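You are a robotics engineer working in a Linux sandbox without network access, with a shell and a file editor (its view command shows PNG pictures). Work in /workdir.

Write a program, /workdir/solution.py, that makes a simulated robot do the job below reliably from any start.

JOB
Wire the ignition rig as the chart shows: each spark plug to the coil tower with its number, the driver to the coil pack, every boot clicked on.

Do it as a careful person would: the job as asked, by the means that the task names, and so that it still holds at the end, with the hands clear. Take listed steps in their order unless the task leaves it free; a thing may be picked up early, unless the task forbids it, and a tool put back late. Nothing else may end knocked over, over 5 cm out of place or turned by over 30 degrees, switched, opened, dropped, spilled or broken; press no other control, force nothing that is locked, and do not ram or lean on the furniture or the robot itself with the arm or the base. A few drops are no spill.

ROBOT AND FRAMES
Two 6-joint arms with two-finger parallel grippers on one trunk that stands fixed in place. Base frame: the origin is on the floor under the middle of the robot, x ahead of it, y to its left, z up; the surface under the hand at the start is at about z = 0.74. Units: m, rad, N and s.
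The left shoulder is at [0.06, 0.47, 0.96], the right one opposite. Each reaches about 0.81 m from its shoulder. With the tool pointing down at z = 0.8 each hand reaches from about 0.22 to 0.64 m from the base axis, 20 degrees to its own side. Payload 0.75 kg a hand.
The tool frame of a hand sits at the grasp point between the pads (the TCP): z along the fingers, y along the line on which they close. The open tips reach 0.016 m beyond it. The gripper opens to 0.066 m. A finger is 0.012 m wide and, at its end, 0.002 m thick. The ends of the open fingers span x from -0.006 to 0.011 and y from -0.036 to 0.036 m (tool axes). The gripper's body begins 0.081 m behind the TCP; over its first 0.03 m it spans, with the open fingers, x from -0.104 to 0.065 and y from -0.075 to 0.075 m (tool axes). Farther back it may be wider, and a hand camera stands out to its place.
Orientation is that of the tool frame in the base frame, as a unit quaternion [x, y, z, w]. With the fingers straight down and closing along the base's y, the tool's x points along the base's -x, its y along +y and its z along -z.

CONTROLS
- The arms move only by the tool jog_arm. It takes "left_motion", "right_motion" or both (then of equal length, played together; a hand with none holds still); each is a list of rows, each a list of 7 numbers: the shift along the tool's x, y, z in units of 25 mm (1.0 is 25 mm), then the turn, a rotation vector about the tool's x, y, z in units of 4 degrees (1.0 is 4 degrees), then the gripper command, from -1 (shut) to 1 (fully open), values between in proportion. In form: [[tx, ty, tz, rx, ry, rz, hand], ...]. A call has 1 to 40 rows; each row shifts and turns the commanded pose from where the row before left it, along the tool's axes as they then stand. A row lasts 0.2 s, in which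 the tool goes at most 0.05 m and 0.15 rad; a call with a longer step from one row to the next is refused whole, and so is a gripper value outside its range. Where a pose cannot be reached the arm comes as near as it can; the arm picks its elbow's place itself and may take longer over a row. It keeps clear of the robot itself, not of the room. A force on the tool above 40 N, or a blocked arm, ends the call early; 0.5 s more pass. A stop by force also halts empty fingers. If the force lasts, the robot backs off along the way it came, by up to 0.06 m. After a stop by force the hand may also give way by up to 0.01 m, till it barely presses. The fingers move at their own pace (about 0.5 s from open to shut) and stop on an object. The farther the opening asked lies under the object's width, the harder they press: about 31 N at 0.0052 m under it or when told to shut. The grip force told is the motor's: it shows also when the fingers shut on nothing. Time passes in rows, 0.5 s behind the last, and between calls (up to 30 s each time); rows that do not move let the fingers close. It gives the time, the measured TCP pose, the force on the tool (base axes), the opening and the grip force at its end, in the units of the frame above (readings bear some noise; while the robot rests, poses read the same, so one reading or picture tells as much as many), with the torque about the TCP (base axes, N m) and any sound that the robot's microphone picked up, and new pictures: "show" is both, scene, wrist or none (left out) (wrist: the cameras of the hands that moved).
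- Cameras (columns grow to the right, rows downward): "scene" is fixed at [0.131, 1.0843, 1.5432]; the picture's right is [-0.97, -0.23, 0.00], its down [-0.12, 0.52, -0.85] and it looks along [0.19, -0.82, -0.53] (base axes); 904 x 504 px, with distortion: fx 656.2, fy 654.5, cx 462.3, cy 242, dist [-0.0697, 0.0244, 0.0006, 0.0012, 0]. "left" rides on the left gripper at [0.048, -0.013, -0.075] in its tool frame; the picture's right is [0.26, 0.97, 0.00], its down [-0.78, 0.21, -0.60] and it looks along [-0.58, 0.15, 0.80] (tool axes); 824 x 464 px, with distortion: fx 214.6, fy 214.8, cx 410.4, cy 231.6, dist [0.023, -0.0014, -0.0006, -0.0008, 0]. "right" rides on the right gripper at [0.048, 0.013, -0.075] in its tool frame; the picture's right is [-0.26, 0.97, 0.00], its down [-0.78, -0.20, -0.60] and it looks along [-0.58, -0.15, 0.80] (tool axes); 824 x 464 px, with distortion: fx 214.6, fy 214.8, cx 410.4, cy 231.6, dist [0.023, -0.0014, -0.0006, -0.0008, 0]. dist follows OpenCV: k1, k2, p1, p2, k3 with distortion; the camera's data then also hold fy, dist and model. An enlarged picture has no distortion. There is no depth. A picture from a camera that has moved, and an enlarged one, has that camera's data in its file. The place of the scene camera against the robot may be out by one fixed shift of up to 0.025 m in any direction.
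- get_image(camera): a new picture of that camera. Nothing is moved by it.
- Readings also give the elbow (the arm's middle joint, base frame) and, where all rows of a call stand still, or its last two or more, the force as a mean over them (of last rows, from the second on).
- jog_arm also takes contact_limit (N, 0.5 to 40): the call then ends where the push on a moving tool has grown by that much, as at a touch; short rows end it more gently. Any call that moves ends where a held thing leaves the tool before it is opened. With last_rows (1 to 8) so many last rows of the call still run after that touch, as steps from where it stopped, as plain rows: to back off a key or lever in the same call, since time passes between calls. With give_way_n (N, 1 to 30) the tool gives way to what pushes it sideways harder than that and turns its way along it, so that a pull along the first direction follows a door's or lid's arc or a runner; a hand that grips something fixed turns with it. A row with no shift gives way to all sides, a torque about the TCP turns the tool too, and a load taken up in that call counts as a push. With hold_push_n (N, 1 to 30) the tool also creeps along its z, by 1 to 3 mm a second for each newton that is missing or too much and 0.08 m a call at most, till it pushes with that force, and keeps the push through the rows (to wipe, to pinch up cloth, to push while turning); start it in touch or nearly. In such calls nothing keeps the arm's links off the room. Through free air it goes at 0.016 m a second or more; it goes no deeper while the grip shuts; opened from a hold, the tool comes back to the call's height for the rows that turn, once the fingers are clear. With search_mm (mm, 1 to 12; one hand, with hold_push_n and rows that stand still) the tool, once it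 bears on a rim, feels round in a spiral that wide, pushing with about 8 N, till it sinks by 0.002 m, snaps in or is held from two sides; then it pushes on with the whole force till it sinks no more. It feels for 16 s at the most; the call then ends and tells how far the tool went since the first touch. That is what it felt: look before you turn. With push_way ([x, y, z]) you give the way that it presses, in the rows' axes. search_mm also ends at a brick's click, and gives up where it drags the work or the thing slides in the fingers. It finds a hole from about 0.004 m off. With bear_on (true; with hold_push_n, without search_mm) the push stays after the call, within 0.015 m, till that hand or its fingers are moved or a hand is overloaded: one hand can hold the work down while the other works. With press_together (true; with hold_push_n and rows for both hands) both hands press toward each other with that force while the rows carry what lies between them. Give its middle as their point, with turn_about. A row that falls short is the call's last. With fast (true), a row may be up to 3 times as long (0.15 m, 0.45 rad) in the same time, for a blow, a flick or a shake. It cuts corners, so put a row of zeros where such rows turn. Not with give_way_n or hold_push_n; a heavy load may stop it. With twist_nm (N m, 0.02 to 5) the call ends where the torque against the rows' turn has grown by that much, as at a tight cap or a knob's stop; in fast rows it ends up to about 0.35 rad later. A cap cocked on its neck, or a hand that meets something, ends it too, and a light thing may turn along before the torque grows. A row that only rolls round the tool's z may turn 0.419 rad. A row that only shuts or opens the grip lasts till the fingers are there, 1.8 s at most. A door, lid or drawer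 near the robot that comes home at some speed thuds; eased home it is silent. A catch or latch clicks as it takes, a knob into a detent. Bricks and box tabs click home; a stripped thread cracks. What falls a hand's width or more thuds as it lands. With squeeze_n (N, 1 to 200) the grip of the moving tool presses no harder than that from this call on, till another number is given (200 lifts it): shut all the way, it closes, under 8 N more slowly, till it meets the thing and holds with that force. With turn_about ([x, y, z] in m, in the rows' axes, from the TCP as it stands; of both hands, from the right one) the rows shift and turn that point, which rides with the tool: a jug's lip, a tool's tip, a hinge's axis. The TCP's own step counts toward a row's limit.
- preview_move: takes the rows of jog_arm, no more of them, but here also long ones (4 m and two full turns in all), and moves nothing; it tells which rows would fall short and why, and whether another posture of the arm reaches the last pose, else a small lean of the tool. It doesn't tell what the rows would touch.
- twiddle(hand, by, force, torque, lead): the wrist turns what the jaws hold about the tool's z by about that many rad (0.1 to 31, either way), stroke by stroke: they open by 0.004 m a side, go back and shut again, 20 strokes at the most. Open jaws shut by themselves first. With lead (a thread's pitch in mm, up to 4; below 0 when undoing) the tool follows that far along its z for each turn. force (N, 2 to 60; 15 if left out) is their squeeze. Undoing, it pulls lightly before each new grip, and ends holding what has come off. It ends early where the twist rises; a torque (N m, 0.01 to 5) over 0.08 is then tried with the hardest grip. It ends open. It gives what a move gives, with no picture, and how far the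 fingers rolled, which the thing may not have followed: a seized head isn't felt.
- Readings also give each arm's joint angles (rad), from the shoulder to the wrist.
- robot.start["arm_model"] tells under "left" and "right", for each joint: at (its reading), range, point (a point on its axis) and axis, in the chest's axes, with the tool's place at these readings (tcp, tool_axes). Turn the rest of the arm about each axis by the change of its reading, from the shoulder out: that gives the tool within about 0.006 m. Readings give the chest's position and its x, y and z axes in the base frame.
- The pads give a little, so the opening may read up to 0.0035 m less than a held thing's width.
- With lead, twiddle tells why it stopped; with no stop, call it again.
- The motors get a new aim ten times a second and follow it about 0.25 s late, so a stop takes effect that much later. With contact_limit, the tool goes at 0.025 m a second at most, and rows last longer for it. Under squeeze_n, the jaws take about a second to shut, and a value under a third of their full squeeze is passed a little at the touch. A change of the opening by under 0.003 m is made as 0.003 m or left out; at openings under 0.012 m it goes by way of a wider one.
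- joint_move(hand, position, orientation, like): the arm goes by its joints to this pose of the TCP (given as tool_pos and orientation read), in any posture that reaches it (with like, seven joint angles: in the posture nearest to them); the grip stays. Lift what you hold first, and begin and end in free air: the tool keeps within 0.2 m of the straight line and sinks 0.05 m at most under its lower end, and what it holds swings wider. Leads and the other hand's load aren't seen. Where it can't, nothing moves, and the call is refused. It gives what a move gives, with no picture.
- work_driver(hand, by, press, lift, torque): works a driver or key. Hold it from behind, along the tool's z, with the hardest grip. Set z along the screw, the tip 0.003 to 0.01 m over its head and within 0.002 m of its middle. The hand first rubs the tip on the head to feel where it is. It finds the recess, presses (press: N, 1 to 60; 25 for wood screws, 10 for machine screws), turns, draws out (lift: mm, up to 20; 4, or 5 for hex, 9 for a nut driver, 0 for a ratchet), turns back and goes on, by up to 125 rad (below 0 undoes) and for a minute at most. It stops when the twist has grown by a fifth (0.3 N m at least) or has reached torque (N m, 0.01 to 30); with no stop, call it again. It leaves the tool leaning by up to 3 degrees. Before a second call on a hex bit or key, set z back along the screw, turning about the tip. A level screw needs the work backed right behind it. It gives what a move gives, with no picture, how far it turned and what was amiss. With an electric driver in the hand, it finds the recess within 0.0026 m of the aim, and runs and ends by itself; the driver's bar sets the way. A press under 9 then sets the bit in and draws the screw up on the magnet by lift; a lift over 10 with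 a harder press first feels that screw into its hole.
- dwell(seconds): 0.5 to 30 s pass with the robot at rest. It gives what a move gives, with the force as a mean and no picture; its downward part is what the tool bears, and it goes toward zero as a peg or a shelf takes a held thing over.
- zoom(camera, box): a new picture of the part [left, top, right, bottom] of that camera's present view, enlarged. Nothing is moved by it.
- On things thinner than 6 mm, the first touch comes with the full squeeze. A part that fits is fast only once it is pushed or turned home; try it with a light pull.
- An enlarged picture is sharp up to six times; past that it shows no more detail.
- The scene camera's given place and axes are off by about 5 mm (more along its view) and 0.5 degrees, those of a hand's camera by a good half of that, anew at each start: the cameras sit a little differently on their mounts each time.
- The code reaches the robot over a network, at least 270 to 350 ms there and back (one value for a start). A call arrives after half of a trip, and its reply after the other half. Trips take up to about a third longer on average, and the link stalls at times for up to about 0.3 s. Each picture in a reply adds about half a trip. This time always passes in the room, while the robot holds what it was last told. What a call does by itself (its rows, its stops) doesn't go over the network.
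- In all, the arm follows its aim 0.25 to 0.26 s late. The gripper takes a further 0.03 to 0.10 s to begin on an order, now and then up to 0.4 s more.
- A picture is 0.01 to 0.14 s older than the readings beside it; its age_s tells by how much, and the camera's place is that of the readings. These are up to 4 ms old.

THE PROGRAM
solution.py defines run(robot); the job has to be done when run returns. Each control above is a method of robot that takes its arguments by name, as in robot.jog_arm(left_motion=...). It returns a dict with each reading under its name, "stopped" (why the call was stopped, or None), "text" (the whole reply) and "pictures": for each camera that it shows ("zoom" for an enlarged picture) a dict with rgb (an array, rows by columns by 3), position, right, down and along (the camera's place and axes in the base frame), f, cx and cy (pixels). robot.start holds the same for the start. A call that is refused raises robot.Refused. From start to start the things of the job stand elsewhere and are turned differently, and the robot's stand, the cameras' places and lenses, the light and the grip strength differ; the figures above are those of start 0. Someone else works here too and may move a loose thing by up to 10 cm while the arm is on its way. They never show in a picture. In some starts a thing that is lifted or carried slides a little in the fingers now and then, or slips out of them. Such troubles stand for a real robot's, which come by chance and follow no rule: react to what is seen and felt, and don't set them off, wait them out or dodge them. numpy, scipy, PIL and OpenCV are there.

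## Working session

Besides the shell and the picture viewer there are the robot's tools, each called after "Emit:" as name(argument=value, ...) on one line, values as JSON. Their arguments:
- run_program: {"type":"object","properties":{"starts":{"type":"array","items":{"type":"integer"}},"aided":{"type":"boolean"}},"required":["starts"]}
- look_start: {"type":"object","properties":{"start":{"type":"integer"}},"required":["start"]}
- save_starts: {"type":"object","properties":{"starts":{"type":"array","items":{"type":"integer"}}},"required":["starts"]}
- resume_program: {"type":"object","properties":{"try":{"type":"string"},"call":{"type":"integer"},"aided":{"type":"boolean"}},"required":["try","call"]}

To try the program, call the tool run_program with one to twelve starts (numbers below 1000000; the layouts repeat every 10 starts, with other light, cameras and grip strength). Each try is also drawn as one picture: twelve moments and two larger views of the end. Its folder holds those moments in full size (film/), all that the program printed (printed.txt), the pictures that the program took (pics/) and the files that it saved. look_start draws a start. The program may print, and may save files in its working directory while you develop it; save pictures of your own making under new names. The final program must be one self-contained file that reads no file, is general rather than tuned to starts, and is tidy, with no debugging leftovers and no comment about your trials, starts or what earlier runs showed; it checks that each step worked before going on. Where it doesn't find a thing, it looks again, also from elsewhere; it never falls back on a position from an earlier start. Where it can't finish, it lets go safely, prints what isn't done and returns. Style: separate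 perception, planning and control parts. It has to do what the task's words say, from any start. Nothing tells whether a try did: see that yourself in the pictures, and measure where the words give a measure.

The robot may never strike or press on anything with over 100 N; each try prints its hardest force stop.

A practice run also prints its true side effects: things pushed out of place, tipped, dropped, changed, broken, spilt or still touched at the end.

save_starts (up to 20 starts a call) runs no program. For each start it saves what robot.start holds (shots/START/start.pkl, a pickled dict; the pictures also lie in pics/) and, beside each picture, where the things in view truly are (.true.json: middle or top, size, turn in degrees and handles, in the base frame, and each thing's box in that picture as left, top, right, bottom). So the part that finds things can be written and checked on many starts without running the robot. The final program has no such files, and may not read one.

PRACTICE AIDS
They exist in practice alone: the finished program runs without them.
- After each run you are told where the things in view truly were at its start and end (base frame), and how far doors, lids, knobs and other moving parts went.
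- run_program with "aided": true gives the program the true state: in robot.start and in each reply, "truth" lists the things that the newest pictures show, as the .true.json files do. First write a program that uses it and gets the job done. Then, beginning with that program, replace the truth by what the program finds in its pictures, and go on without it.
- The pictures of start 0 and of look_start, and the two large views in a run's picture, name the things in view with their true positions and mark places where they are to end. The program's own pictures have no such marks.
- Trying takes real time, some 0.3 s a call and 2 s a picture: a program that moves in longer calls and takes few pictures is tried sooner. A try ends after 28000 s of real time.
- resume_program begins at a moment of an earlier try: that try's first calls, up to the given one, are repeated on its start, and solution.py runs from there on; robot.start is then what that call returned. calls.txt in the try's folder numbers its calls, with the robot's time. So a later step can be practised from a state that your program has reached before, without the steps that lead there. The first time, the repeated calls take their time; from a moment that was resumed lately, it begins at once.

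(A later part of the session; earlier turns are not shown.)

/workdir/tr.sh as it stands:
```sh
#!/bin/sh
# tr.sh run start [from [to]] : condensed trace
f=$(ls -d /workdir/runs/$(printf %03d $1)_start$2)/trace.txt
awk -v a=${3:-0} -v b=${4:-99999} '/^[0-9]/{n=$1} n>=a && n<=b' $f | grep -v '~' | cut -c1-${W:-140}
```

```bash
cd /workdir && cat src/m_arm.py src/f_boots.py
```

```text
# ======================================================================================
# Control: arms and cameras
# ======================================================================================


class StepFailed(Exception):
    """A step did not work out; the message says which."""


class Link:
    """Passes calls on to the robot and counts the clicks that it hears."""

    def __init__(self, robot):
        self.robot, self.start, self.clicks = robot, robot.start, 0

    def call(self, control, **arguments):
        try:
            reply = getattr(self.robot, control)(**arguments)
        except self.robot.Refused as refusal:
            raise StepFailed(f"{control} was refused: {refusal}") from refusal
        self.clicks += any(sound in str(reply.get("heard")) for sound in ("snap", "click"))
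        return reply


class Arm:
    """One arm's state in the rig's frame, and its motor aims, which allow for joint friction."""

    STIFFNESS = np.array([140.0, 110.0, 380.0, 48.0, 50.0, 10.0])  # N m per rad
    LAG_RISING = np.array([0.004, 0.002, 0.004, 0.004, 0.005, 0.004])
    LAG_FALLING = -np.array([0.004, 0.032, 0.018, 0.004, 0.005, 0.005])
    LAG_SPREAD = np.array([0.008, 0.018, 0.014, 0.010, 0.010, 0.012])

    def __init__(self, link, hand, calibration):
        self.link, self.hand, self.side, self.calibration = link, hand, SIDE[hand], calibration
        self.kinematics = calibration.kinematics[hand]
        self.lag_rising, self.lag_falling = self.LAG_RISING.copy(), self.LAG_FALLING.copy()
        self.opening, self.held = FULL_OPENING, None
        self.take(link.start)
        self.aim, self.trim = self.q.copy(), np.zeros(6)

    def take(self, reply):
        """Take over the readings of a reply."""
        q = np.array(reply[self.hand + "_joint angles"], float)[Kinematics.MOVING]
        tool, jacobian = self.kinematics.jacobian(q)
        weighted = jacobian.T * np.repeat([50.0, 0.5], 3)
        miss = tool.to(read_tool(reply, self.hand))
        self.q = q + np.linalg.solve(weighted @ jacobian + np.eye(6), weighted @ miss)
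        self.width = reply[self.hand + "_grip_width"]
        self.force = self.calibration.rig.R.T @ reply[self.hand + "_wrist_force"]

    def tool_at(self, q):
        """The tool's true frame, trimmed by the latest close look at the rig."""
        return self.calibration.tool(self.hand, q).moved(self.trim[:3], self.trim[3:])

    @property
    def tool(self):
        return self.tool_at(self.q)

    @property
    def carried(self):
        """The held boot in the rig's frame."""
        return self.held.seen_from(self.tool.inv())

    def solve(self, tool, opening=None):
        """Joint readings of an easy posture for a true tool frame, clear of the trunk, or None."""
        q = self.calibration.joints(self.hand, tool.moved(-self.trim[:3], -self.trim[3:]))
        if q is None or not self.kinematics.is_easy(q):
            return None
        hand = hand_points(max(self.opening, HOLDING_WIDTH) if opening is None else opening)
        return q if trunk_clearance(self.kinematics.forward(q)(hand)) > 0 else None

    def nearest(self, tool):
        """This tool frame, moved toward the shoulder or away from the trunk till the arm reaches it."""
        shoulder = self.calibration.rig.inv()(self.kinematics.points[1])
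        inward = unit((shoulder - tool.p) * (1, 1, 0))
        near = (tool.moved(way * shift ** 2) for shift in np.arange(0, 0.5, 0.025) for way in (X, inward))
        return next((frame for frame in near if self.solve(frame) is not None), tool)

    def path_to(self, goals, step):
        """Joint readings that take the tool along straight lines through the goals."""
        path, start = [self.q], self.tool
        for goal in goals:
            first, last = path[-1], self.solve(goal)
            if last is None:
                raise StepFailed(f"the {self.hand} arm does not reach")
            count = int(max(norm(goal.p - start.p), np.abs(last - first).max() / 4) / step) + 1
            for share in np.arange(1, count + 1) / count:
                rough = first + share * (last - first)
                q = self.solve(Frame(self.tool_at(rough).R, start.p + share * (goal.p - start.p)))
                path.append(rough if q is None else q)
            start = goal

    def aims_along(self, path):
        """Aims that lead a joint path by what each joint trails in its direction."""
        lag, aims = self.aim - self.q, []
        for change, q in zip(np.diff(path, axis=0), path[1:]):
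            lag = np.where(change > 6e-4, self.lag_rising, np.where(change < -6e-4, self.lag_falling, lag))
            aims.append(q + lag)
        return aims

    def learn_lag(self, change):
        share = np.where(np.abs(change) > 0.004, 0.7, 0.4)
        for sense, lag, usual in ((1, self.lag_rising, self.LAG_RISING), (-1, self.lag_falling, self.LAG_FALLING)):
            seen = np.clip(self.aim - self.q, usual - self.LAG_SPREAD, usual + self.LAG_SPREAD)
            lag += (sense * change > 6e-4) * share * (seen - lag)

    def row_aims(self, aims):
        """The present aim and these, with so many between that each step fits a row."""
        steps, ahead = [self.aim], list(aims)[::-1]
        while ahead:
            way = self.kinematics.forward(steps[-1]).to(self.kinematics.forward(ahead[-1]))
            if norm(way[:3]) < 0.044 and norm(way[3:]) < 0.135 and np.abs(ahead[-1] - steps[-1]).max() < 0.2:
                steps.append(ahead.pop())
            else:
                ahead.append((steps[-1] + ahead[-1]) / 2)
        return np.array(steps)

    def rows(self, steps, count, rest):
        """Rows for jog_arm: these steps spread over count rows, then rest rows standing still."""
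        times = np.r_[np.linspace(0, len(steps) - 1, count + 1), [len(steps)] * rest]
        joints = np.column_stack([np.interp(times, np.arange(len(steps)), joint) for joint in steps.T])
        frames = [self.kinematics.forward(q) for q in joints]
        moves = [before.inv() @ after for before, after in zip(frames, frames[1:])]
        grip = 2 * self.opening / FULL_OPENING - 1
        return [np.r_[move.p / 0.025, np.degrees(rotvec(move.R)) / 4, grip].tolist() for move in moves]

    def move(self, *goals, step=0.03, rest=0):
        move_together({self: goals}, step, rest)

    def settle(self, goal, within=0.001, tries=4):
        """Correct what is left after a move."""
        for _ in range(tries):
            if norm(goal.p - self.tool.p) < within:
                break
            self.move(goal, step=0.005)

    def slopes_at(self, point):
        """How each joint shifts and turns the hand at this point."""
        rig = self.calibration.rig
        tool, jacobian = self.kinematics.jacobian(self.calibration.true_joints(self.hand, self.q))
        return np.kron(np.eye(2), rig.R.T) @ carried(rig(point) - tool.p) @ jacobian

    def aim_at(self, q):
        """Set the aim outright. Rows only add to it, and the robot changes it when it cuts one short."""
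        tool = self.kinematics.forward(q)
        try:
            reply = self.link.call("joint_move", hand=self.hand, position=tool.p.tolist(),
                                   orientation=Rotation.from_matrix(tool.R).as_quat().tolist(),
                                   like=np.insert(q, 2, 0.0).tolist())
        except StepFailed:
            send({self: [q]})
            return
        self.take(reply)
        self.aim = (self.q if reply["stopped"] else q).copy()

    def relax(self):
        """Stop pushing."""
        self.aim_at(self.q + (self.lag_rising + self.lag_falling) / 2)

    def set_opening(self, opening):
        self.opening = opening
        send({self: []}, rest=3)


def send(aims, rest=0):
    """Command arms through lists of joint aims; gives why they stopped, or None."""
    steps = {arm: arm.row_aims(aims[arm]) for arm in aims}
    count = max(map(len, steps.values())) - 1
    rows = {arm.hand + "_motion": arm.rows(steps[arm], count, rest) for arm in aims}
    for first in range(0, count + rest, 40):
        reply = next(iter(aims)).link.call("jog_arm", **{name: rows[name][first:first + 40] for name in rows})
        stopped = reply["stopped"] or ("a pose was out of reach" if "out of reach" in reply["text"] else None)
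        for arm in aims:
            arm.take(reply)
            arm.aim = arm.q.copy() if stopped else steps[arm][-1]
        if stopped:
            return stopped
    return None


def move_together(goals, step=0.03, rest=0):
    """Move each arm through its list of tool frames."""
    paths = {arm: arm.path_to(goals[arm], step) for arm in goals}
    stopped = send({arm: arm.aims_along(paths[arm]) for arm in paths}, rest)
    if stopped:
        for arm in paths:
            arm.relax()
        raise StepFailed(f"a move was cut short: {stopped}")
    for arm, path in paths.items():
        arm.learn_lag(path[-1] - path[-2])


class Cameras:
    """Takes pictures whose frames are given in the rig's frame."""

    def __init__(self, link, calibration, arms):
        self.link, self.calibration, self.arms = link, calibration, arms
        self.lenses, self.labels = link.start["pictures"], Labels()

    def frame(self, name):
        if name == "scene":
            return self.calibration.camera(name, None)
        return self.arms[name].tool @ self.calibration.mount(name)

    def look(self, name, points, margin=0.0):
        """An enlarged picture that just holds these points."""
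        lens = self.lenses[name]
        size = np.array(lens["rgb"].shape[1::-1], float)
        local = self.frame(name).inv()(np.atleast_2d(points))
        flat = local[:, :2] / np.maximum(local[:, 2:], 0.02)
        square = np.minimum(np.sum(flat ** 2, axis=1, keepdims=True), 5.0)
        k1, k2 = lens["dist"][:2] if lens.get("dist") is not None else (0.0, 0.0)
        pixels = (lens["cx"], lens["cy"]) + lens["f"] * flat * (1 + k1 * square + k2 * square ** 2)
        border = margin * lens["f"] / np.maximum(local[:, 2:], 0.02)
        low, high = (pixels - border).min(axis=0).clip(0, size), (pixels + border).max(axis=0).clip(0, size)
        half = size / 2 * np.clip(((high - low) / size).max(), 1 / 6, 1)
        middle = np.clip((low + high) / 2, half, size - half)
        box = np.rint(np.r_[middle - half, middle + half]).astype(int).tolist()
        view = View(self.link.call("zoom", camera=name, box=box)["pictures"]["zoom"])
        if name in self.arms:
            arm = self.arms[name]
            q = arm.kinematics.inverse(view.frame @ self.calibration.mounts[name].inv(), arm.q)
            arm.q = arm.q if q is None else q
        view.frame = self.frame(name)
        return view

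    def sight_rig(self, name, points, margin=0.02):
        """Look at a part of the rig and set the camera's frame right by it; the view or None."""
        view, arm = self.look(name, points, margin), self.arms.get(name)
        seen = self.calibration.sight(name, arm.q if arm else None, Colours(view))
        if seen is None:
            return None
        view.frame = seen
        self.labels.collect(view)
        if arm:
            arm.trim = self.calibration.tool(name, arm.q).to(seen @ self.calibration.mount(name).inv())
        return view


# ======================================================================================
# Perception: boots
# ======================================================================================


@dataclass(eq=False)
class Boot:
    kind: LeadKind
    mouth: np.ndarray
    axis: np.ndarray
    match: float = 1.0  # the share of its outline that was seen

    @property
    def middle(self):
        """The middle of the barrel."""
        return self.mouth - BARREL_MIDDLE * self.axis

    def frame(self, up=Z):
        side = unit(np.cross(up, self.axis))
        return Frame(np.column_stack([self.axis, side, np.cross(self.axis, side)]), self.mouth)

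    @property
    def post(self):
        """The post that it sits on, or None."""
        post = int(np.abs(POST_Y - self.mouth[1]).argmin())
        near = norm(self.mouth[1:] - TIPS[post, 1:]) < 0.007 and self.mouth[0] > 0.002
        return post if near and self.axis[0] > 0.9 else None

    def seen_from(self, frame):
        """The same boot in the axes of that frame."""
        return Boot(self.kind, frame.inv()(self.mouth), self.axis @ frame.R, self.match)


def fit_boot(colours, guess, reach=0.003):
    """The boot near a guess, as its outline in the picture shows it."""
    to_camera, kind = colours.view.frame.inv(), guess.kind
    ray = unit(guess.middle - colours.view.frame.p)
    spread = np.diag([0.003] * 3 + [0.05] * 3) ** 2
    spread[:3, :3] += 0.008 ** 2 * np.outer(ray, ray)
    for reaches in ((reach, 0.7 * reach, 0.002, 0.0012), (0.002, 0.001, 0.0006)):
        expected = guess.frame(-ray)
        fit = fit_shape(colours, lambda x: to_camera @ expected.moved(x[:3], x[3:]),
                        lambda place: boot_outline(kind, place.inv().p), np.zeros(6), spread, reaches)
        if fit is None:
            return Boot(kind, guess.mouth, guess.axis, 0.0)
        found = expected.moved(fit.x[:3], fit.x[3:])
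        whole = len(boot_outline(kind, (to_camera @ found).inv().p))
        guess = Boot(kind, found.p, found.R[:, 0], fit.matched.sum() / whole)
    return guess


def behind_driver(eye, points):
    """Whether the driver's blue box lies on the line of sight to each point."""
    shares = (DRIVER_BOX[:, None] - eye) / (points - eye + 1e-9)
    enters, leaves = shares.min(axis=0).max(axis=1), shares.max(axis=0).min(axis=1)
    return np.maximum(enters, 0) < np.minimum(leaves, 1)


def boot_guesses(colours, kind, level):
    """Level boots that fit the coloured areas of a picture, the best first."""
    view, radius = colours.view, kind.boot_radius
    mask = colours.mask(kind.channel).astype(np.uint8)
    depth = cv2.distanceTransform(mask, cv2.DIST_L2, 5)
    points = view.on_level(np.argwhere(depth > 2)[:, ::-1], level)
    thickness = depth[depth > 2] / view.scale(points) / radius
    points = points[(thickness > 0.65) & (thickness < 2.2) & (points[:, 0] < 0.19) & (norm(points) < 0.9)]
    points = points[np.unique(np.rint(points[:, :2] / 0.0025), axis=0, return_index=True)[1]]
    points = points[~behind_driver(view.frame.p, points)]
    if not len(points):
        return []
    along = np.arange(-0.044, 0, 0.006)
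    wide, arc = np.interp(along, *np.array(kind.profile).T), np.radians(np.arange(-70, 71, 14))
    inner = [(x, k * w, 0) for x, w in zip(along, wide) for k in (-0.75, 0, 0.75)]
    inner += [(-0.002, 0.8 * radius * np.sin(a), 0.8 * radius * np.cos(a)) for a in arc[::2]]
    outer = [(x, k * (w + 0.0025), 0) for x, w in zip(along, wide) for k in (-1, 1)]
    outer += [(0.003, 1.15 * radius * np.sin(a), 1.15 * radius * np.cos(a)) for a in arc]
    rays, soft = unit(points - view.frame.p), cv2.GaussianBlur(mask.astype(np.float32), (0, 0), 1.0)
    axes, scores = [rot(Z * yaw) @ X for yaw in np.radians(np.arange(0, 360, 7.5))], []
    for axis in axes:
        side = unit(np.cross(rays, axis))
        beyond = np.cross(side, axis) * np.sign(rays @ axis)[:, None]
        basis = np.stack([np.broadcast_to(axis, side.shape), side, beyond], axis=1)
        mouths = points[:, None] + BARREL_MIDDLE * axis
        inside, outside = (sample(soft, view.project(mouths + np.array(probe) @ basis)).mean(axis=1)
                           for probe in (inner, outer))
        scores.append(1 - 2.5 * (1 - inside) - outside)
    scores, guesses = np.array(scores), []
    while scores.max() > 0.35 and len(guesses) < 24:
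        turn, place = np.unravel_index(scores.argmax(), scores.shape)
        guesses.append(Boot(kind, points[place] + BARREL_MIDDLE * axes[turn], axes[turn]))
        scores[np.ix_(np.array(axes) @ axes[turn] > 0, norm(points - points[place]) < 0.014)] = 0
    return guesses


def distinct(boots):
    """Of boots found in the same place, the one that was seen best."""
    kept = []
    for boot in sorted(boots, key=lambda boot: -boot.match):
        if all(norm((boot.middle - other.middle)[:2]) > 0.014 for other in kept):
            kept.append(boot)
    return kept


def find_boots(colours, kind, level=None):
    """The boots of a kind that lie on or near a level; the bench if none is given."""
    level = BENCH_Z + kind.boot_radius if level is None else level
    boots = [fit_boot(colours, guess) for guess in boot_guesses(colours, kind, level)]
    return distinct([boot for boot in boots if boot.match > 0.56])


def lead_points(colours, without=None):
    """Where on the bench a picture shows leads, leaving out one boot and the start of its wire."""
    view, mask = colours.view, (colours.mask(BLUE) | colours.mask(YELLOW)).astype(np.uint8)
    if without is not None:
        ring = np.array([rot(X * angle) @ Y for angle in np.linspace(0, 2 * np.pi, 24)])
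        rings = [without.frame()(x * X + (radius + 0.0004) * ring)
                 for x, radius in ((-0.085, 0.007), *without.kind.profile)]
        for pair in zip(rings, rings[1:]):
            cv2.fillConvexPoly(mask, cv2.convexHull(np.rint(view.project(np.vstack(pair))).astype(np.int32)), 0)
        mask = cv2.distanceTransform(mask, cv2.DIST_L2, 5) > 0.0018 * view.scale(without.middle)
    points = view.on_level(np.argwhere(mask)[:, ::-1], BENCH_Z + PLUG_LEAD.wire_radius)
    grid = 0.003 if without is None else 0.001
    return points[np.unique(np.rint(points[:, :2] / grid), axis=0, return_index=True)[1]]


class Bench:
    """What a survey found: the boots, and the points that leads cover."""

    def __init__(self, boots, clutter):
        self.boots, self.clutter = boots, cKDTree(clutter)

    def free(self, kind=None):
        return [boot for boot in self.boots if boot.post is None and kind in (None, boot.kind)]

    def on_post(self, post):
        return next((boot for boot in self.boots if boot.post == post), None)


def placed_from_afar(boot, eye):
    """A far boot's size tells its distance poorly: set it on its post or on the bench."""
    raised = Boot(boot.kind, eye + (boot.mouth - eye) * eye[2] / (eye[2] - boot.mouth[2]), boot.axis, boot.match)
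    if raised.post is not None and raised.mouth[0] < 0.024 and (abs(boot.mouth[2]) < 0.028 or boot.mouth[0] > 0.024):
        return raised
    middle, level = eye + 0.975 * (boot.middle - eye), BENCH_Z + boot.kind.boot_radius
    if middle[2] > level + 0.018:
        return Boot(boot.kind, middle + BARREL_MIDDLE * boot.axis, boot.axis, boot.match)
    middle, axis = eye + (middle - eye) * (level - eye[2]) / (middle[2] - eye[2]), unit(boot.axis * (1, 1, 0))
    return Boot(boot.kind, middle + BARREL_MIDDLE * axis, axis, boot.match)


# ======================================================================================
# Perception: the numbers on plugs and towers
# ======================================================================================


class Labels:
    """Keeps the sharpest picture of each number, and matches plugs with towers by them."""

    def __init__(self):
        self.digits = {}

    def collect(self, view):
        light = view.rgb.astype(np.float32).mean(axis=2)
        places = [(post, label_centre(post), Z, 0.0085 if post in PLUGS else 0.0073) for post in PLUGS + TOWERS]
        places += [(post, top_label_centre(post), X, 0.0098) for post in TOWERS]
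        across, upward = np.meshgrid(*[np.linspace(1, -1, 48)] * 2)
        for post, centre, up, half in places:
            pixels = view.project(centre + half * (across[..., None] * Y + upward[..., None] * up))
            sharpness = np.linalg.svd([pixels[0, -1] - pixels[0, 0], pixels[-1, 0] - pixels[0, 0]])[1][-1]
            if view.inside(pixels).all() and sharpness > self.digits.get(post, (14,))[0]:
                digit = self.cut_out(sample(light, pixels))
                if digit is not None:
                    self.digits[post] = sharpness, digit

    @staticmethod
    def cut_out(patch):
        """The dark figure on a light label, brought to one size; None if anything covers it."""
        ink = (1 - patch / max(np.percentile(patch, 80), 1.0)).clip(0, 1)
        rows, columns = np.nonzero(ink > 0.5)
        if not 0.06 < len(rows) / ink.size < 0.4 or (ink[:, [1, -2]] > 0.5).any() or np.ptp(rows) < 24:
            return None
        steps = np.linspace(-0.5, 0.5, 24) * np.ptp(rows)
        grid = np.dstack(np.meshgrid(columns.mean() + 0.8 * steps, (rows.min() + rows.max()) / 2 + steps))
        digit = cv2.GaussianBlur(sample(ink.astype(np.float32), grid), (0, 0), 1.0).ravel()
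        return unit(digit - digit.mean())

    def missing(self):
        return [post for post in PLUGS + TOWERS if post not in self.digits]

    def tower_of_plug(self):
        """For each plug the tower with the same number, or None; one hidden number is the one left over."""
        if len(self.missing()) > 1:
            return None
        alike = np.array([[self.digits[plug][1] @ self.digits[tower][1] if {plug, tower} <= set(self.digits) else 0
                           for tower in TOWERS] for plug in PLUGS])
        rows, columns = linear_sum_assignment(-alike)
        if np.sum(alike[rows, columns] < 0.7) > len(self.missing()):
            return None
        return {PLUGS[row]: TOWERS[column] for row, column in zip(rows, columns)}
```

```bash
cd /workdir && cat src/c_models.py devtail.py devtrouble.py; cat ts.sh
```

```text
# ======================================================================================
# Shapes of the parts
# ======================================================================================
# The rig's frame has its origin at the tip of the leftmost coil tower, x along the posts
# into the rig, y to the left and z up. A boot's frame has its origin in the middle of
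# the mouth and x pointing out of it.

POST_Y = np.array([0.31, 0.24, 0.17, 0.10, 0.0, -0.042, -0.084, -0.126, -0.174, -0.30])
PLUGS, TOWERS, COIL_IN, DRIVER = (0, 1, 2, 3), (4, 5, 6, 7), 8, 9
TIPS, RIG_MIDDLE = np.outer(POST_Y, Y), 0.04
BRASS, BRASS_RADIUS = TIPS + 0.0015 * X, 0.003
STEM_LENGTH = 0.016
BENCH_Z, BENCH_FRONT = -0.050, -0.297
ENGINE_FACE, COIL_FACE, COIL_TOP = 0.0502, 0.0342, 0.038
SEAT_DEPTH = 0.0147
DRIVER_BOX = np.array([(0.034, -0.347, BENCH_Z), (0.125, -0.253, 0.040)])
RIG_BOXES = np.array([DRIVER_BOX,
                      [(0.0305, -0.38, BENCH_Z), (0.19, 0.39, -0.044)],    # base plate
                      [(COIL_FACE, -0.205, BENCH_Z), (0.12, 0.03, COIL_TOP)],
                      [(ENGINE_FACE, 0.055, BENCH_Z), (0.17, 0.355, 0.042)],
                      [(0.066, 0.065, 0.042), (0.15, 0.345, 0.065)],       # engine cover
                      [(0.19, -0.8, BENCH_Z), (0.5, 0.8, 0.6)]])           # chart and back wall
LIGHT, DARK, BLUE, YELLOW = range(4)


@dataclass(frozen=True)
class LeadKind:
    name: str
    channel: int
    wire_radius: float
    wire_length: float
    profile: tuple  # a boot's (x, radius) at its tail, neck, shoulder and mouth

    @property
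    def boot_radius(self):
        return self.profile[-1][1]

    @property
    def span(self):
        """From mouth to mouth when the lead lies straight."""
        return self.wire_length + 2 * BOOT_LENGTH


BOOT_LENGTH, BARREL_MIDDLE = 0.046, 0.0165
PLUG_LEAD = LeadKind("blue", BLUE, 0.0033, 0.50,
                     ((-0.0458, 0.0043), (-0.0406, 0.005), (-0.033, 0.00925), (0.0, 0.00925)))
DRIVER_LEAD = LeadKind("yellow", YELLOW, 0.0028, 0.28,
                       ((-0.046, 0.0035), (-0.041, 0.0042), (-0.033, 0.0113), (0.0, 0.0113)))


def kind_for(post):
    return DRIVER_LEAD if post in (COIL_IN, DRIVER) else PLUG_LEAD


def label_centre(post):
    return TIPS[post] + ((ENGINE_FACE, 0, 0.0266) if post in PLUGS else (COIL_FACE, 0, 0.0228))


def top_label_centre(post):
    return TIPS[post] + (0.0528, 0, COIL_TOP)


def edge_rows(points, tangents, outward, channel):
    """Outline samples, a row each: point, tangent, way out of the bright side, channel."""
    points = np.atleast_2d(points)
    wide = lambda v: np.broadcast_to(v, points.shape)
    return np.c_[points, wide(tangents), wide(outward), np.full(len(points), channel)]


def straight_edge(start, end, outward, channel, count):
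    start, end = np.asarray(start, float), np.asarray(end, float)
    share = (np.arange(count)[:, None] + 0.5) / count
    return edge_rows(start + share * (end - start), unit(end - start), outward, channel)


def rectangle_edges(centre, half_a, half_b, along_a=5, along_b=5):
    sides = [(half_a, half_b, along_b), (-half_a, half_b, along_b),
             (half_b, half_a, along_a), (-half_b, half_a, along_a)]
    return np.vstack([straight_edge(centre + out - run, centre + out + run, unit(out), LIGHT, count)
                      for out, run, count in sides])


def flank_edges(start, end, eye, channel, count):
    """The two outline lines of a cone about x between two (x, radius) pairs."""
    slope = (end[1] - start[1]) / (end[0] - start[0])
    cosine = (start[1] + slope * (eye[0] - start[0])) / max(np.hypot(eye[1], eye[2]), 1e-9)
    if abs(cosine) > 0.98:
        return np.zeros((0, 10))
    rows = []
    for side in (1, -1):
        angle = np.arctan2(eye[2], eye[1]) + side * np.arccos(cosine)
        out = np.cos(angle) * Y + np.sin(angle) * Z
        rows.append(straight_edge(start[0] * X + start[1] * out, end[0] * X + end[1] * out,
                                  unit(out - slope * X), channel, count))
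    return np.vstack(rows)


def flat_rig_edges():
    rows = [rectangle_edges(label_centre(p), 0.010 * Y, 0.010 * Z) for p in PLUGS]
    rows += [rectangle_edges(label_centre(p), 0.0092 * Y, 0.0083 * Z) for p in TOWERS]
    rows += [rectangle_edges(top_label_centre(p), 0.0114 * X, 0.0112 * Y) for p in TOWERS]
    for post, y, z in ((COIL_IN, 0.0069, 0.0227), (DRIVER, 0.0062, 0.0243)):  # the letters I
        rows.append(rectangle_edges(TIPS[post] + (COIL_FACE, y, z), 0.0014 * Y, 0.0066 * Z, 1, 4))
    for post, y, z, out in ((COIL_IN, 0.0031, 0.0227, Y), (COIL_IN, -0.0083, 0.0227, -Y),
                            (DRIVER, 0.0349, 0.0243, Y), (DRIVER, 0.0212, 0.0243, Y),
                            (DRIVER, -0.0104, 0.0243, Y), (DRIVER, -0.0231, 0.0243, Y)):
        middle = TIPS[post] + (COIL_FACE, y, z)  # upright strokes of the other letters
        rows.append(straight_edge(middle - 0.006 * Z, middle + 0.006 * Z, out, LIGHT, 4))
    rows.append(straight_edge((0.0305, -0.37, BENCH_Z), (0.0305, 0.38, BENCH_Z), -X, DARK, 40))
    return np.vstack(rows)


FLAT_RIG_EDGES = flat_rig_edges()


def rig_outline(eye):
    rows = [FLAT_RIG_EDGES]
    for posts, parts in ((PLUGS, ((0.007, 0.014, 0.005), (0.017, 0.035, 0.007))),
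                         ((COIL_IN, DRIVER), ((0.007, 0.014, 0.007), (0.017, 0.033, 0.013)))):
        for post, (near, far, radius) in itertools.product(posts, parts):
            flanks = flank_edges((near, radius), (far, radius), eye - TIPS[post], LIGHT,
                                 round((far - near) / 0.003))
            flanks[:, :3] += TIPS[post]
            rows.append(flanks)
    return np.vstack(rows)


def boot_outline(kind, eye):
    """The silhouette of a boot, without what its own wire covers, and the rim of its tail."""
    profile = np.array(kind.profile)
    rows = [flank_edges(a, b, eye, kind.channel, round(norm(b - a) / 0.0016))
            for a, b in zip(profile[:-1], profile[1:])]
    angles = np.linspace(0, 2 * np.pi, 48, endpoint=False)
    out = np.outer(np.cos(angles), Y) + np.outer(np.sin(angles), Z)
    for (x, radius), way in ((profile[3], X), (profile[2], -X)):
        points, tangents = x * X + radius * out, np.cross(X, out)
        normals = unit(np.cross(tangents, points - eye))
        normals *= np.sign(np.sum(normals * (out + way), axis=1))[:, None]
        rows.append(edge_rows(points, tangents, normals, kind.channel)[normals @ way > 0])
    rows = np.vstack(rows)
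    beside = rows[:, :3] + 0.0002 * rows[:, 6:9]
    ray = beside[:, None] + unit(beside - eye)[:, None] * np.linspace(-0.04, 0.04, 41)[:, None]
    radius = np.interp(ray[..., 0], profile[:, 0], profile[:, 1], left=kind.wire_radius, right=0.0)
    rim = edge_rows(profile[0, 0] * X + profile[0, 1] * out, np.cross(X, out), -out, kind.channel)
    to_eye = unit(eye - rim[:, :3])
    return np.vstack([rows[~(norm(ray[..., 1:]) < radius).any(axis=1)],
                      rim[(np.sum(to_eye * out, axis=1) > 0.2) & (to_eye[:, 0] < -0.3)][::2]])

# ---- dev tracing ----
np.set_printoptions(precision=1,suppress=True,linewidth=250)
_tr=None; _R=None; _depth=[0]
def _s(v):
    if isinstance(v,Boot): return f"<{v.kind.name[0]} {np.round(v.mouth*1e3,1)} {np.round(v.axis*57.3).astype(int)} {v.match:.2f}>"
    if isinstance(v,Arm): return v.hand
    if isinstance(v,Grip): return f"G({v.pitch},{v.roll},{v.turn},{v.behind_mouth*1e3:.0f},{v.aside*1e3:.0f})"
    if isinstance(v,Bench): return ''.join('\n          '+_s(b)+f' {b.post}' for b in sorted(v.boots,key=lambda b:-b.mouth[1]))
    if isinstance(v,(list,tuple)): return '['+' '.join(_s(x) for x in v)+']' if len(v)<9 else '..'
    if isinstance(v,(bool,np.bool_,int,str,type(None))): return str(v)
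    if isinstance(v,float): return f'{v:.4f}'
    return ''
def _note(*a): print(_R.n,' '*_depth[0],*a,file=_tr,flush=True)
def _wrap(holder,name,before=True,after=None):
    f=holder[name] if isinstance(holder,dict) else getattr(holder,name)
    def g(*a,**k):
        if before: _note(name,*[x for x in map(_s,a) if x])
        _depth[0]+=1
        try: r=f(*a,**k)
        except StepFailed as e:
            if not getattr(e,'seen',0): e.seen=1; _note('FAILED',e)
            raise
        finally: _depth[0]-=1
        t=after(r,*a) if after else None
        if t: _note(name,'->',t)
        return r
    holder.__setitem__(name,g) if isinstance(holder,dict) else setattr(holder,name,g)
_g=globals(); _push=[False]
for _n in('lay_down','grasp','see_post','follower','newcomer'): _wrap(_g,_n,True,lambda r,*a:_s(r))
for _n in('survey','look_at_boot','seating_roll','next_pair'): _wrap(_g,_n,False,lambda r,*a:_s(r))
_wrap(_g,'choose_grip',False,lambda r,*a:_s(r) if len(a[2])>5 else None)
_wrap(_g,'seat'); _wrap(_g,'hoist'); _wrap(_g,'tug'); _wrap(Link,'call',False)
_wrap(_g,'feel_and_see_held',False,lambda r,arm,c:f'{r} {_s(arm.held)} w={arm.width}')
_wrap(Cameras,'sight_rig',False,lambda r,c,name,*a:f'{r is not None} {c.arms[name].trim*1e3 if name in c.arms else ""} {len(c.calibration.sightings)}')
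for _n in('begin_plug_lead','finish_lead','begin_driver_lead','take','shift','take_other_end','carry','recover','put_away','check_posts','draw_driver_lead'): _wrap(Job,_n)
_ph=push_home
def push_home(arm,post,frame_at):
    _push[0]=(arm,post,[(0,0,0,0)],arm.aim-arm.q); r=_ph(arm,post,frame_at); S=np.array(_push[0][2]); _push[0]=False
    _note('PUSH',post,'click' if r else 'NOCLICK',f'steps {len(S)-1} depth {S[:,3].max()*1e3:.1f} push {S[:,0].max():.0f} reading {S[:,1].max():.0f} off {S[:,2].max()*1e3:.1f} after',(arm.carried.mouth-TIPS[post])*1e3); return r
def _sent(r,aims,*a):
    if _push[0]:
        arm,post,S,idle=_push[0]; b=arm.carried; g=(arm.slopes_at(b.mouth)[0]/arm.STIFFNESS)[[0,3,4]]; f=g@(arm.aim-arm.q-idle)[[0,3,4]]/(g@g); S.append((f,norm(arm.force),norm((b.mouth-TIPS[post])[1:]),b.mouth[0]))
        return f'{"STOP" if r else "~"} {(b.mouth-TIPS[post])*1e3} {b.axis[1:]*57.3} {arm.force} {(arm.aim-arm.q)*1e3} {f:.1f} {r}'
    if r: return 'STOP '+r
    for arm in aims:
        if np.abs(arm.aim-arm.q).max()>.06: return f'BIGLAG {arm.hand} {(arm.aim-arm.q)*1e3} {arm.q} {arm.force}'
_wrap(_g,'send',False,_sent)
_lk=Cameras.look
def _look(self,name,*a,**k):
    v=_lk(self,name,*a,**k); _pk.dump((_R.n,v.frame.R,v.frame.p,*((self.calibration.mount(name).R,self.calibration.mount(name).p) if name in self.arms else (None,None))),_fr); _fr.flush(); return v
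Cameras.look=_look
_run=run
def run(robot):
    global _tr,_R,_fr
    _tr=open('trace.txt','w'); _fr=open('frames.pkl','wb'); _R=_Logged(robot); _run(_R)

# ---- dev: scrambled layouts and forced drops ----
_rng=None; _drops=[0]; _armed=[False]
_rn=read_numbers; _job=[None]
_ji=Job.__init__
def _init(self,robot):
    global _rng
    _ji(self,robot); _job[0]=self
    _rng=np.random.default_rng(int(robot.start['pictures']['scene']['rgb'].sum())%10**9)
Job.__init__=_init
def read_numbers(arms,cameras):
    r=_rn(arms,cameras); j=_job[0]
    for k in range(SCRAMBLE):
        try:
            j.look_round(); boots=j.bench.free(); b=boots[_rng.integers(len(boots))]; arm=j.arm_near(b)
            withdraw(j.other(arm))
            if not grasp(arm,cameras,b,SHIFTING_GRIPS,set(),[]): continue
            places=[]
            for _ in range(30):
                m=b.middle+_rng.uniform(0,.12)*b.axis+_rng.uniform(-.16,.16)*X; m[2]=BENCH_Z+b.kind.boot_radius+0.007
                if -.275<m[0]<-.035 and abs(m[1])<.47:
                    a=unit((m-b.middle+_rng.uniform(.15,.5)*b.axis)*(1,1,0)); places.append(Boot(b.kind,m+BARREL_MIDDLE*a,a))
            rise(arm); lay_down(arm,places+[b],set())
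        except StepFailed:
            with contextlib.suppress(StepFailed): j.stand_back()
    _note('SCRAMBLED'); _armed[0]=True
    return r
_sd=send
def send(aims,rest=0):
    r=_sd(aims,rest)
    for arm in aims:
        if _armed[0] and not r and arm.held and arm.width>.01 and _drops[0]<DROPS and not _push[0] and arm.carried.mouth[2]>-.03 and arm.carried.mouth[0]<-.012 and _rng.random()<DROP_CHANCE:
            _drops[0]+=1; _note('DROP',arm.hand,_s(arm.carried))
            for o in (.035,0.): arm.opening=o; _sd({arm:[]},3)
            return 'the held thing left the tool (forced)'
    return r
#!/bin/sh
W=200 /workdir/tr.sh "$@" | grep -v '^          <' | grep -vE 'sight_rig -> True|survey ->|seating_roll|look_at_boot|see_post (left|right)|HEARD|follower \[|newcomer \[| grasp (left|right|->)|choose_grip -> .G|tug |next_pair|see_post -> <. . ?1[456]|lay_down (left|right)|seat (l|r)|recover' | sed -E 's/\.[0-9]([] ])/\1/g; s/ +/ /g; s/ steps.*//; s/feel_and_see_held/held/; s/stopped in row//; s/the force on the tool passed its limit.*/40N/' | grep -vE "${X:-held -> True <. .-1[2-8] -?[012] (1[6-9]|2[012])\] .-(4[89]|5[0-3])}" | cut -c1-${W:-110}
```

```bash
cd /workdir && ./ts.sh 15 44 | head -230
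```

```text
37 check_posts []
53 lay_down -> <b [-207 -423. -33] [ 3 -57 0] 1.00>
59 check_posts []
76 lay_down -> <y [-45 132 -31] [-5 57 0] 1.00>
82 check_posts []
98 lay_down -> <b [-132 320 -33] [ 9 57 0] 1.00>
98 SCRAMBLED
98 begin_plug_lead [[0 4] [1 7] [2 6] [3 5]]
104 check_posts []
104 shift <b [-106 174 -40] [-5 57 0] 0.97> left None 0.0220
119 lay_down -> <b [-76 336 -40] [ 0 57 0] 1.00>
119 begin_plug_lead [[0 4] [1 7] [2 6] [3 5]]
125 check_posts []
125 shift <b [-77 116 -40] [-20 54 0] 0.61> left None 0.0220
127 FAILED a blue boot is no longer where it was
131 begin_plug_lead [[0 4] [1 7] [2 6] [3 5]]
137 check_posts []
137 shift <b [ -10. -126 -40] [ 14 -56 0] 0.85> right None 0.0220
143 FAILED a blue boot is no longer where it was
148 begin_plug_lead [[0 4] [1 7] [2 6] [3 5]]
154 check_posts []
154 take right <b [ -6 -125 -40] [ 15 -55 0] 0.89>
154 choose_grip -> [None inf]
154 shift <b [ -6 -125 -40] [ 15 -55 0] 0.89> right None 0.0220
168 lay_down -> <b [-111 -226 -40] [ -4 -57 0] 1.00>
178 take_other_end right
187 follower -> <b [-122 332 -40] [-5 57 0] 0.87>
187 take left <b [-122 332 -40] [-5 57 0] 0.87>
198 carry 3 5
227 PUSH 3 click
234 finish_lead 5 3
236 held -> True <b [-15. -0 16] [-52 -1 23] 0.77> w=0.0177
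256 PUSH 5 click
263 begin_plug_lead [[0 4] [1 7] [2 6]]
269 check_posts []
269 take right <b [ -91 -252 -40] [ 40 -41 0] 0.93>
279 held -> True <b [-15. -1. 17] [-50 -1 28] 0.80> w=0.0169
279 take_other_end right
288 follower -> None
293 follower -> <b [-137 243 -40] [10 56 0] 0.91>
293 take left <b [-137 243 -40] [10 56 0] 0.91>
304 held -> True <b [-12. 0 24] [-49 0 29] 0.63> w=0.0169
304 carry 1 7
309 held -> True <b [-12. 0 24] [-50 1 28] 0.81> w=0.0166
314 held -> True <b [-12 0 24] [-50 1 28] 0.80> w=0.0166
314 FAILED the boot slipped in the left hand
316 held -> True <b [-12 0 24] [-50 1 28] 0.79> w=0.0166
318 held -> True <b [-15. -1. 17] [-50 -1 28] 0.84> w=0.0169
318 begin_plug_lead [[0 4] [1 7] [2 6]]
318 carry 1 7
323 held -> True <b [-12. 0 24] [-50 1 28] 0.82> w=0.0166
328 held -> True <b [-12 0 24] [-50 1 28] 0.77> w=0.0166
346 PUSH 1 click
353 finish_lead 7 1
355 held -> True <b [-15. -1. 17] [-50 -1 28] 0.80> w=0.0166
360 held -> True <b [-15 -1. 17] [-50 -1 27] 0.76> w=0.0166
375 PUSH 7 click
380 see_post -> <b [ 14 -126. 1] [57 0 0] 0.98>
382 begin_plug_lead [[0 4] [2 6]]
388 check_posts []
388 take left <b [-231. 167 -40] [ 5 57 0] 0.97>
398 take_other_end left
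407 follower -> <b [-211. -389 -40] [ 4 -57 0] 0.97>
407 take right <b [-211. -389 -40] [ 4 -57 0] 0.97>
418 carry 2 6
421 DROP left <b [-45 189 71] [57 0 0] 0.87>
425 FAILED a move was cut short: the held thing left the tool (forced)
426 held -> False <b [-15 -0 19] [-50 0 28] 0.87> w=0.0
431 held -> True <b [-13 -0 17. ] [-50 -1 28] 0.79> w=0.0177
431 begin_plug_lead [[0 4] [2 6]]
431 take_other_end right
431 hoist right
442 follower -> <b [-81 238 -40] [ 9 57 0] 0.67>
442 take left <b [-81 238 -40] [ 9 57 0] 0.67>
454 held -> True <b [-4. -0 5] [-44 0 36] 0.47> w=0.0166
468 held -> True <b [-4 -3 13] [-28 -1 50] 0.54> w=0.0166
470 shift <b [-82 229 -41] [ 14 53 -15] 0.84> left None 0.0350
482 send -> BIGLAG left [ 16 -91 -10. 17 10 3] [ 0 0 1 -0 1 -1] [ 11 0. -25]
483 send -> STOP  6 (left hand): 40N
484 FAILED a move was cut short:  6 (left hand): 40N
486 held -> True <b [19 -0. 18. ] [54 0 20] 0.63> w=0.0169
486 put_away left
487 send -> BIGLAG left [ -6 -83 -13 -7 36 15] [ 0 0 1 -0 1 -1] [ 16 -10 -28]
492 send -> STOP  10 (left hand): 40N
493 FAILED a move was cut short:  10 (left hand): 40N
498 held -> True <b [-14. -0 17. ] [-50 0 27] 0.70> w=0.0177
498 begin_plug_lead [[0 4] [2 6]]
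498 take_other_end right
507 follower -> <b [-100 270 -40] [ 6 57 0] 0.92>
507 take left <b [-100 270 -40] [ 6 57 0] 0.92>
518 held -> True <b [-10 -0 20] [-49 -1 30] 0.84> w=0.0179
518 carry 2 6
523 held -> True <b [-10 -0 20] [-49 -1 30] 0.81> w=0.0177
528 held -> True <b [-11. -0 20] [-49 -1 30] 0.82> w=0.0177
546 PUSH 2 click
553 finish_lead 6 2
576 PUSH 6 click
583 begin_plug_lead [[0 4]]
589 check_posts [1]
593 see_post -> None
594 finish_lead 1 7
600 check_posts []
600 newcomer -> <b [-64 321. -40] [47 33 0] 0.99>
600 FAILED the loose end of a lead was not found
604 finish_lead 1 7
610 check_posts []
610 newcomer -> <b [-64. 321 -40] [47 33 0] 0.89>
610 FAILED the loose end of a lead was not found
614 finish_lead 1 7
620 check_posts []
620 newcomer -> <b [-149 187 -40] [ 3 57 0] 0.59>
621 take left <b [-149 187 -40] [ 3 57 0] 0.59>
623 FAILED a blue boot is no longer where it was
627 finish_lead 1 7
633 check_posts []
633 newcomer -> <b [-63 321 -40] [47 33 0] 0.87>
633 FAILED the loose end of a lead was not found
637 finish_lead 1 7
643 check_posts []
643 newcomer -> <b [-150 156 -40] [ -3 -57 0] 0.56>
644 take left <b [-150 156 -40] [ -3 -57 0] 0.56>
646 FAILED a blue boot is no longer where it was
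650 finish_lead 1 7
656 check_posts []
656 newcomer -> <b [-64. 320 -40] [47 33 0] 0.98>
656 FAILED the loose end of a lead was not found
660 finish_lead 1 7
666 check_posts []
666 newcomer -> <b [-64 320 -40] [47 33 0] 0.88>
666 FAILED the loose end of a lead was not found
```

```bash
cd /workdir && cat pv.py | head -40; ./tr.sh 15 44 440 495 | cut -c1-190
```

```text
import sys
from tools import *
L=load(sys.argv[1]); ns=[int(a) for a in sys.argv[2].split(',')]
ims=pics(L,ns[0],ns[1]) if len(ns)==2 else sum([pics(L,n,n) for n in ns],[])
cols=int(sys.argv[3]) if len(sys.argv)>3 else 3
ims=[cv2.resize(i,(1500//cols,int(1500/cols*i.shape[0]/i.shape[1])),interpolation=cv2.INTER_AREA) for i in ims]
sheet(ims,cols,'view/a.jpg'); print(len(ims))
442    survey -> 
          <b [-139.3  320.   -40.8] [ 8 57  0] 0.98> None
          <b [ 15.3 239.8   0. ] [57  1  1] 0.89> 1
          <b [-81.7 238.2 -40.8] [ 9 57  0] 0.67> None
          <y [-87.9 166.4  -5.9] [20 53 -7] 0.94> None
          <b [15.  99.4  0. ] [57 -2  1] 0.88> 3
442    follower [<b [-139.6  320.1  -40.8] [ 8 57  0] 0.98> <b [-69.1 256.5 -40.8] [21 53  0] 0.84>] [<b [-139.3  320.   -40.8] [ 8 57  0] 0
442    follower -> <b [-81.7 238.2 -40.8] [ 9 57  0] 0.67>
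442    take left <b [-81.7 238.2 -40.8] [ 9 57  0] 0.67>
442     grasp left <b [-81.7 238.2 -40.8] [ 9 57  0] 0.67> .. [] 0.0220
442      choose_grip -> [G(30,0,0.0,16,0) 0.0055]
444      look_at_boot -> [<b [-80.3 234.3 -41.2] [ 14  53 -15] 0.82> ]
444      choose_grip -> [G(30,0,0.0,16,0) 0.0399]
448      look_at_boot -> [<b [-80.6 233.6 -41.1] [ 14  53 -15] 0.82> ]
453     grasp -> <b [-80.6 233.6 -41.1] [ 14  53 -15] 0.82>
454     feel_and_see_held -> True <b [-4.  -0.6  5.6] [-44   0  36] 0.47> w=0.0166
456     grasp left <b [-80.6 233.6 -41.1] [ 14  53 -15] 0.82> .. [G(30,0,0.0,16,0)] 0.0350
456      choose_grip -> [G(30,-8,0.0,16,0) 0.1281]
459      look_at_boot -> [<b [-82.2 230.4 -42.7] [ 14  53 -15] 0.76> ]
459      choose_grip -> [G(30,8,0.0,16,0) 0.1333]
463      look_at_boot -> [<b [-82.3 229.4 -41.9] [ 14  53 -15] 0.84> ]
467     grasp -> <b [-82.3 229.4 -41.9] [ 14  53 -15] 0.84>
468     feel_and_see_held -> True <b [-4.1 -3.4 13.2] [-28  -1  50] 0.54> w=0.0166
470     shift <b [-82.3 229.4 -41.9] [ 14  53 -15] 0.84> left None 0.0350
470      grasp left <b [-82.3 229.4 -41.9] [ 14  53 -15] 0.84> .. [G(30,0,0.0,16,0) G(30,8,0.0,16,0)] 0.0350
470       choose_grip -> [G(-18,0,180,28,0) 0.7950]
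473       look_at_boot -> [<b [-83.1 229.1 -42.7] [ 14  53 -16] 0.78> ]
473       choose_grip -> [G(-18,0,180,22,0) 0.7056]
476       look_at_boot -> [<b [-82.7 230.  -40.3] [ 14  54 -13] 0.79> ]
480      grasp -> <b [-82.7 230.  -40.3] [ 14  54 -13] 0.79>
480      lay_down left right
482       send -> BIGLAG left [ 16.1 -91.4 -10.   17.1  10.4   3.8] [ 0.5  0.5  1.6 -0.1  1.1 -1.3] [ 11.9   0.  -25.2]
483       send -> STOP stopped in row 6 (left hand): the force on the tool passed its limit at 40 N (the readings are from after the stop); 
484       FAILED a move was cut short: stopped in row 6 (left hand): the force on the tool passed its limit at 40 N (the readings are from a
484  recover
486   feel_and_see_held -> True <b [19.4 -0.  18. ] [54  0 20] 0.63> w=0.0169
486   put_away left
486    lay_down left .. right
487     send -> BIGLAG left [ -6.4 -83.6 -13.8  -7.5  36.5  15.1] [ 0.5  0.4  1.7 -0.2  1.1 -1.3] [ 16.1 -10.6 -28.1]
492     send -> STOP stopped in row 10 (left hand): the force on the tool passed its limit at 40 N (the readings are from after the stop); t
493      HEARD pop
493     FAILED a move was cut short: stopped in row 10 (left hand): the force on the tool passed its limit at 40 N (the readings are from af
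493  recover
```

```bash
cd /workdir && python pv.py 15:44 440,495 3
```

```text
11
```

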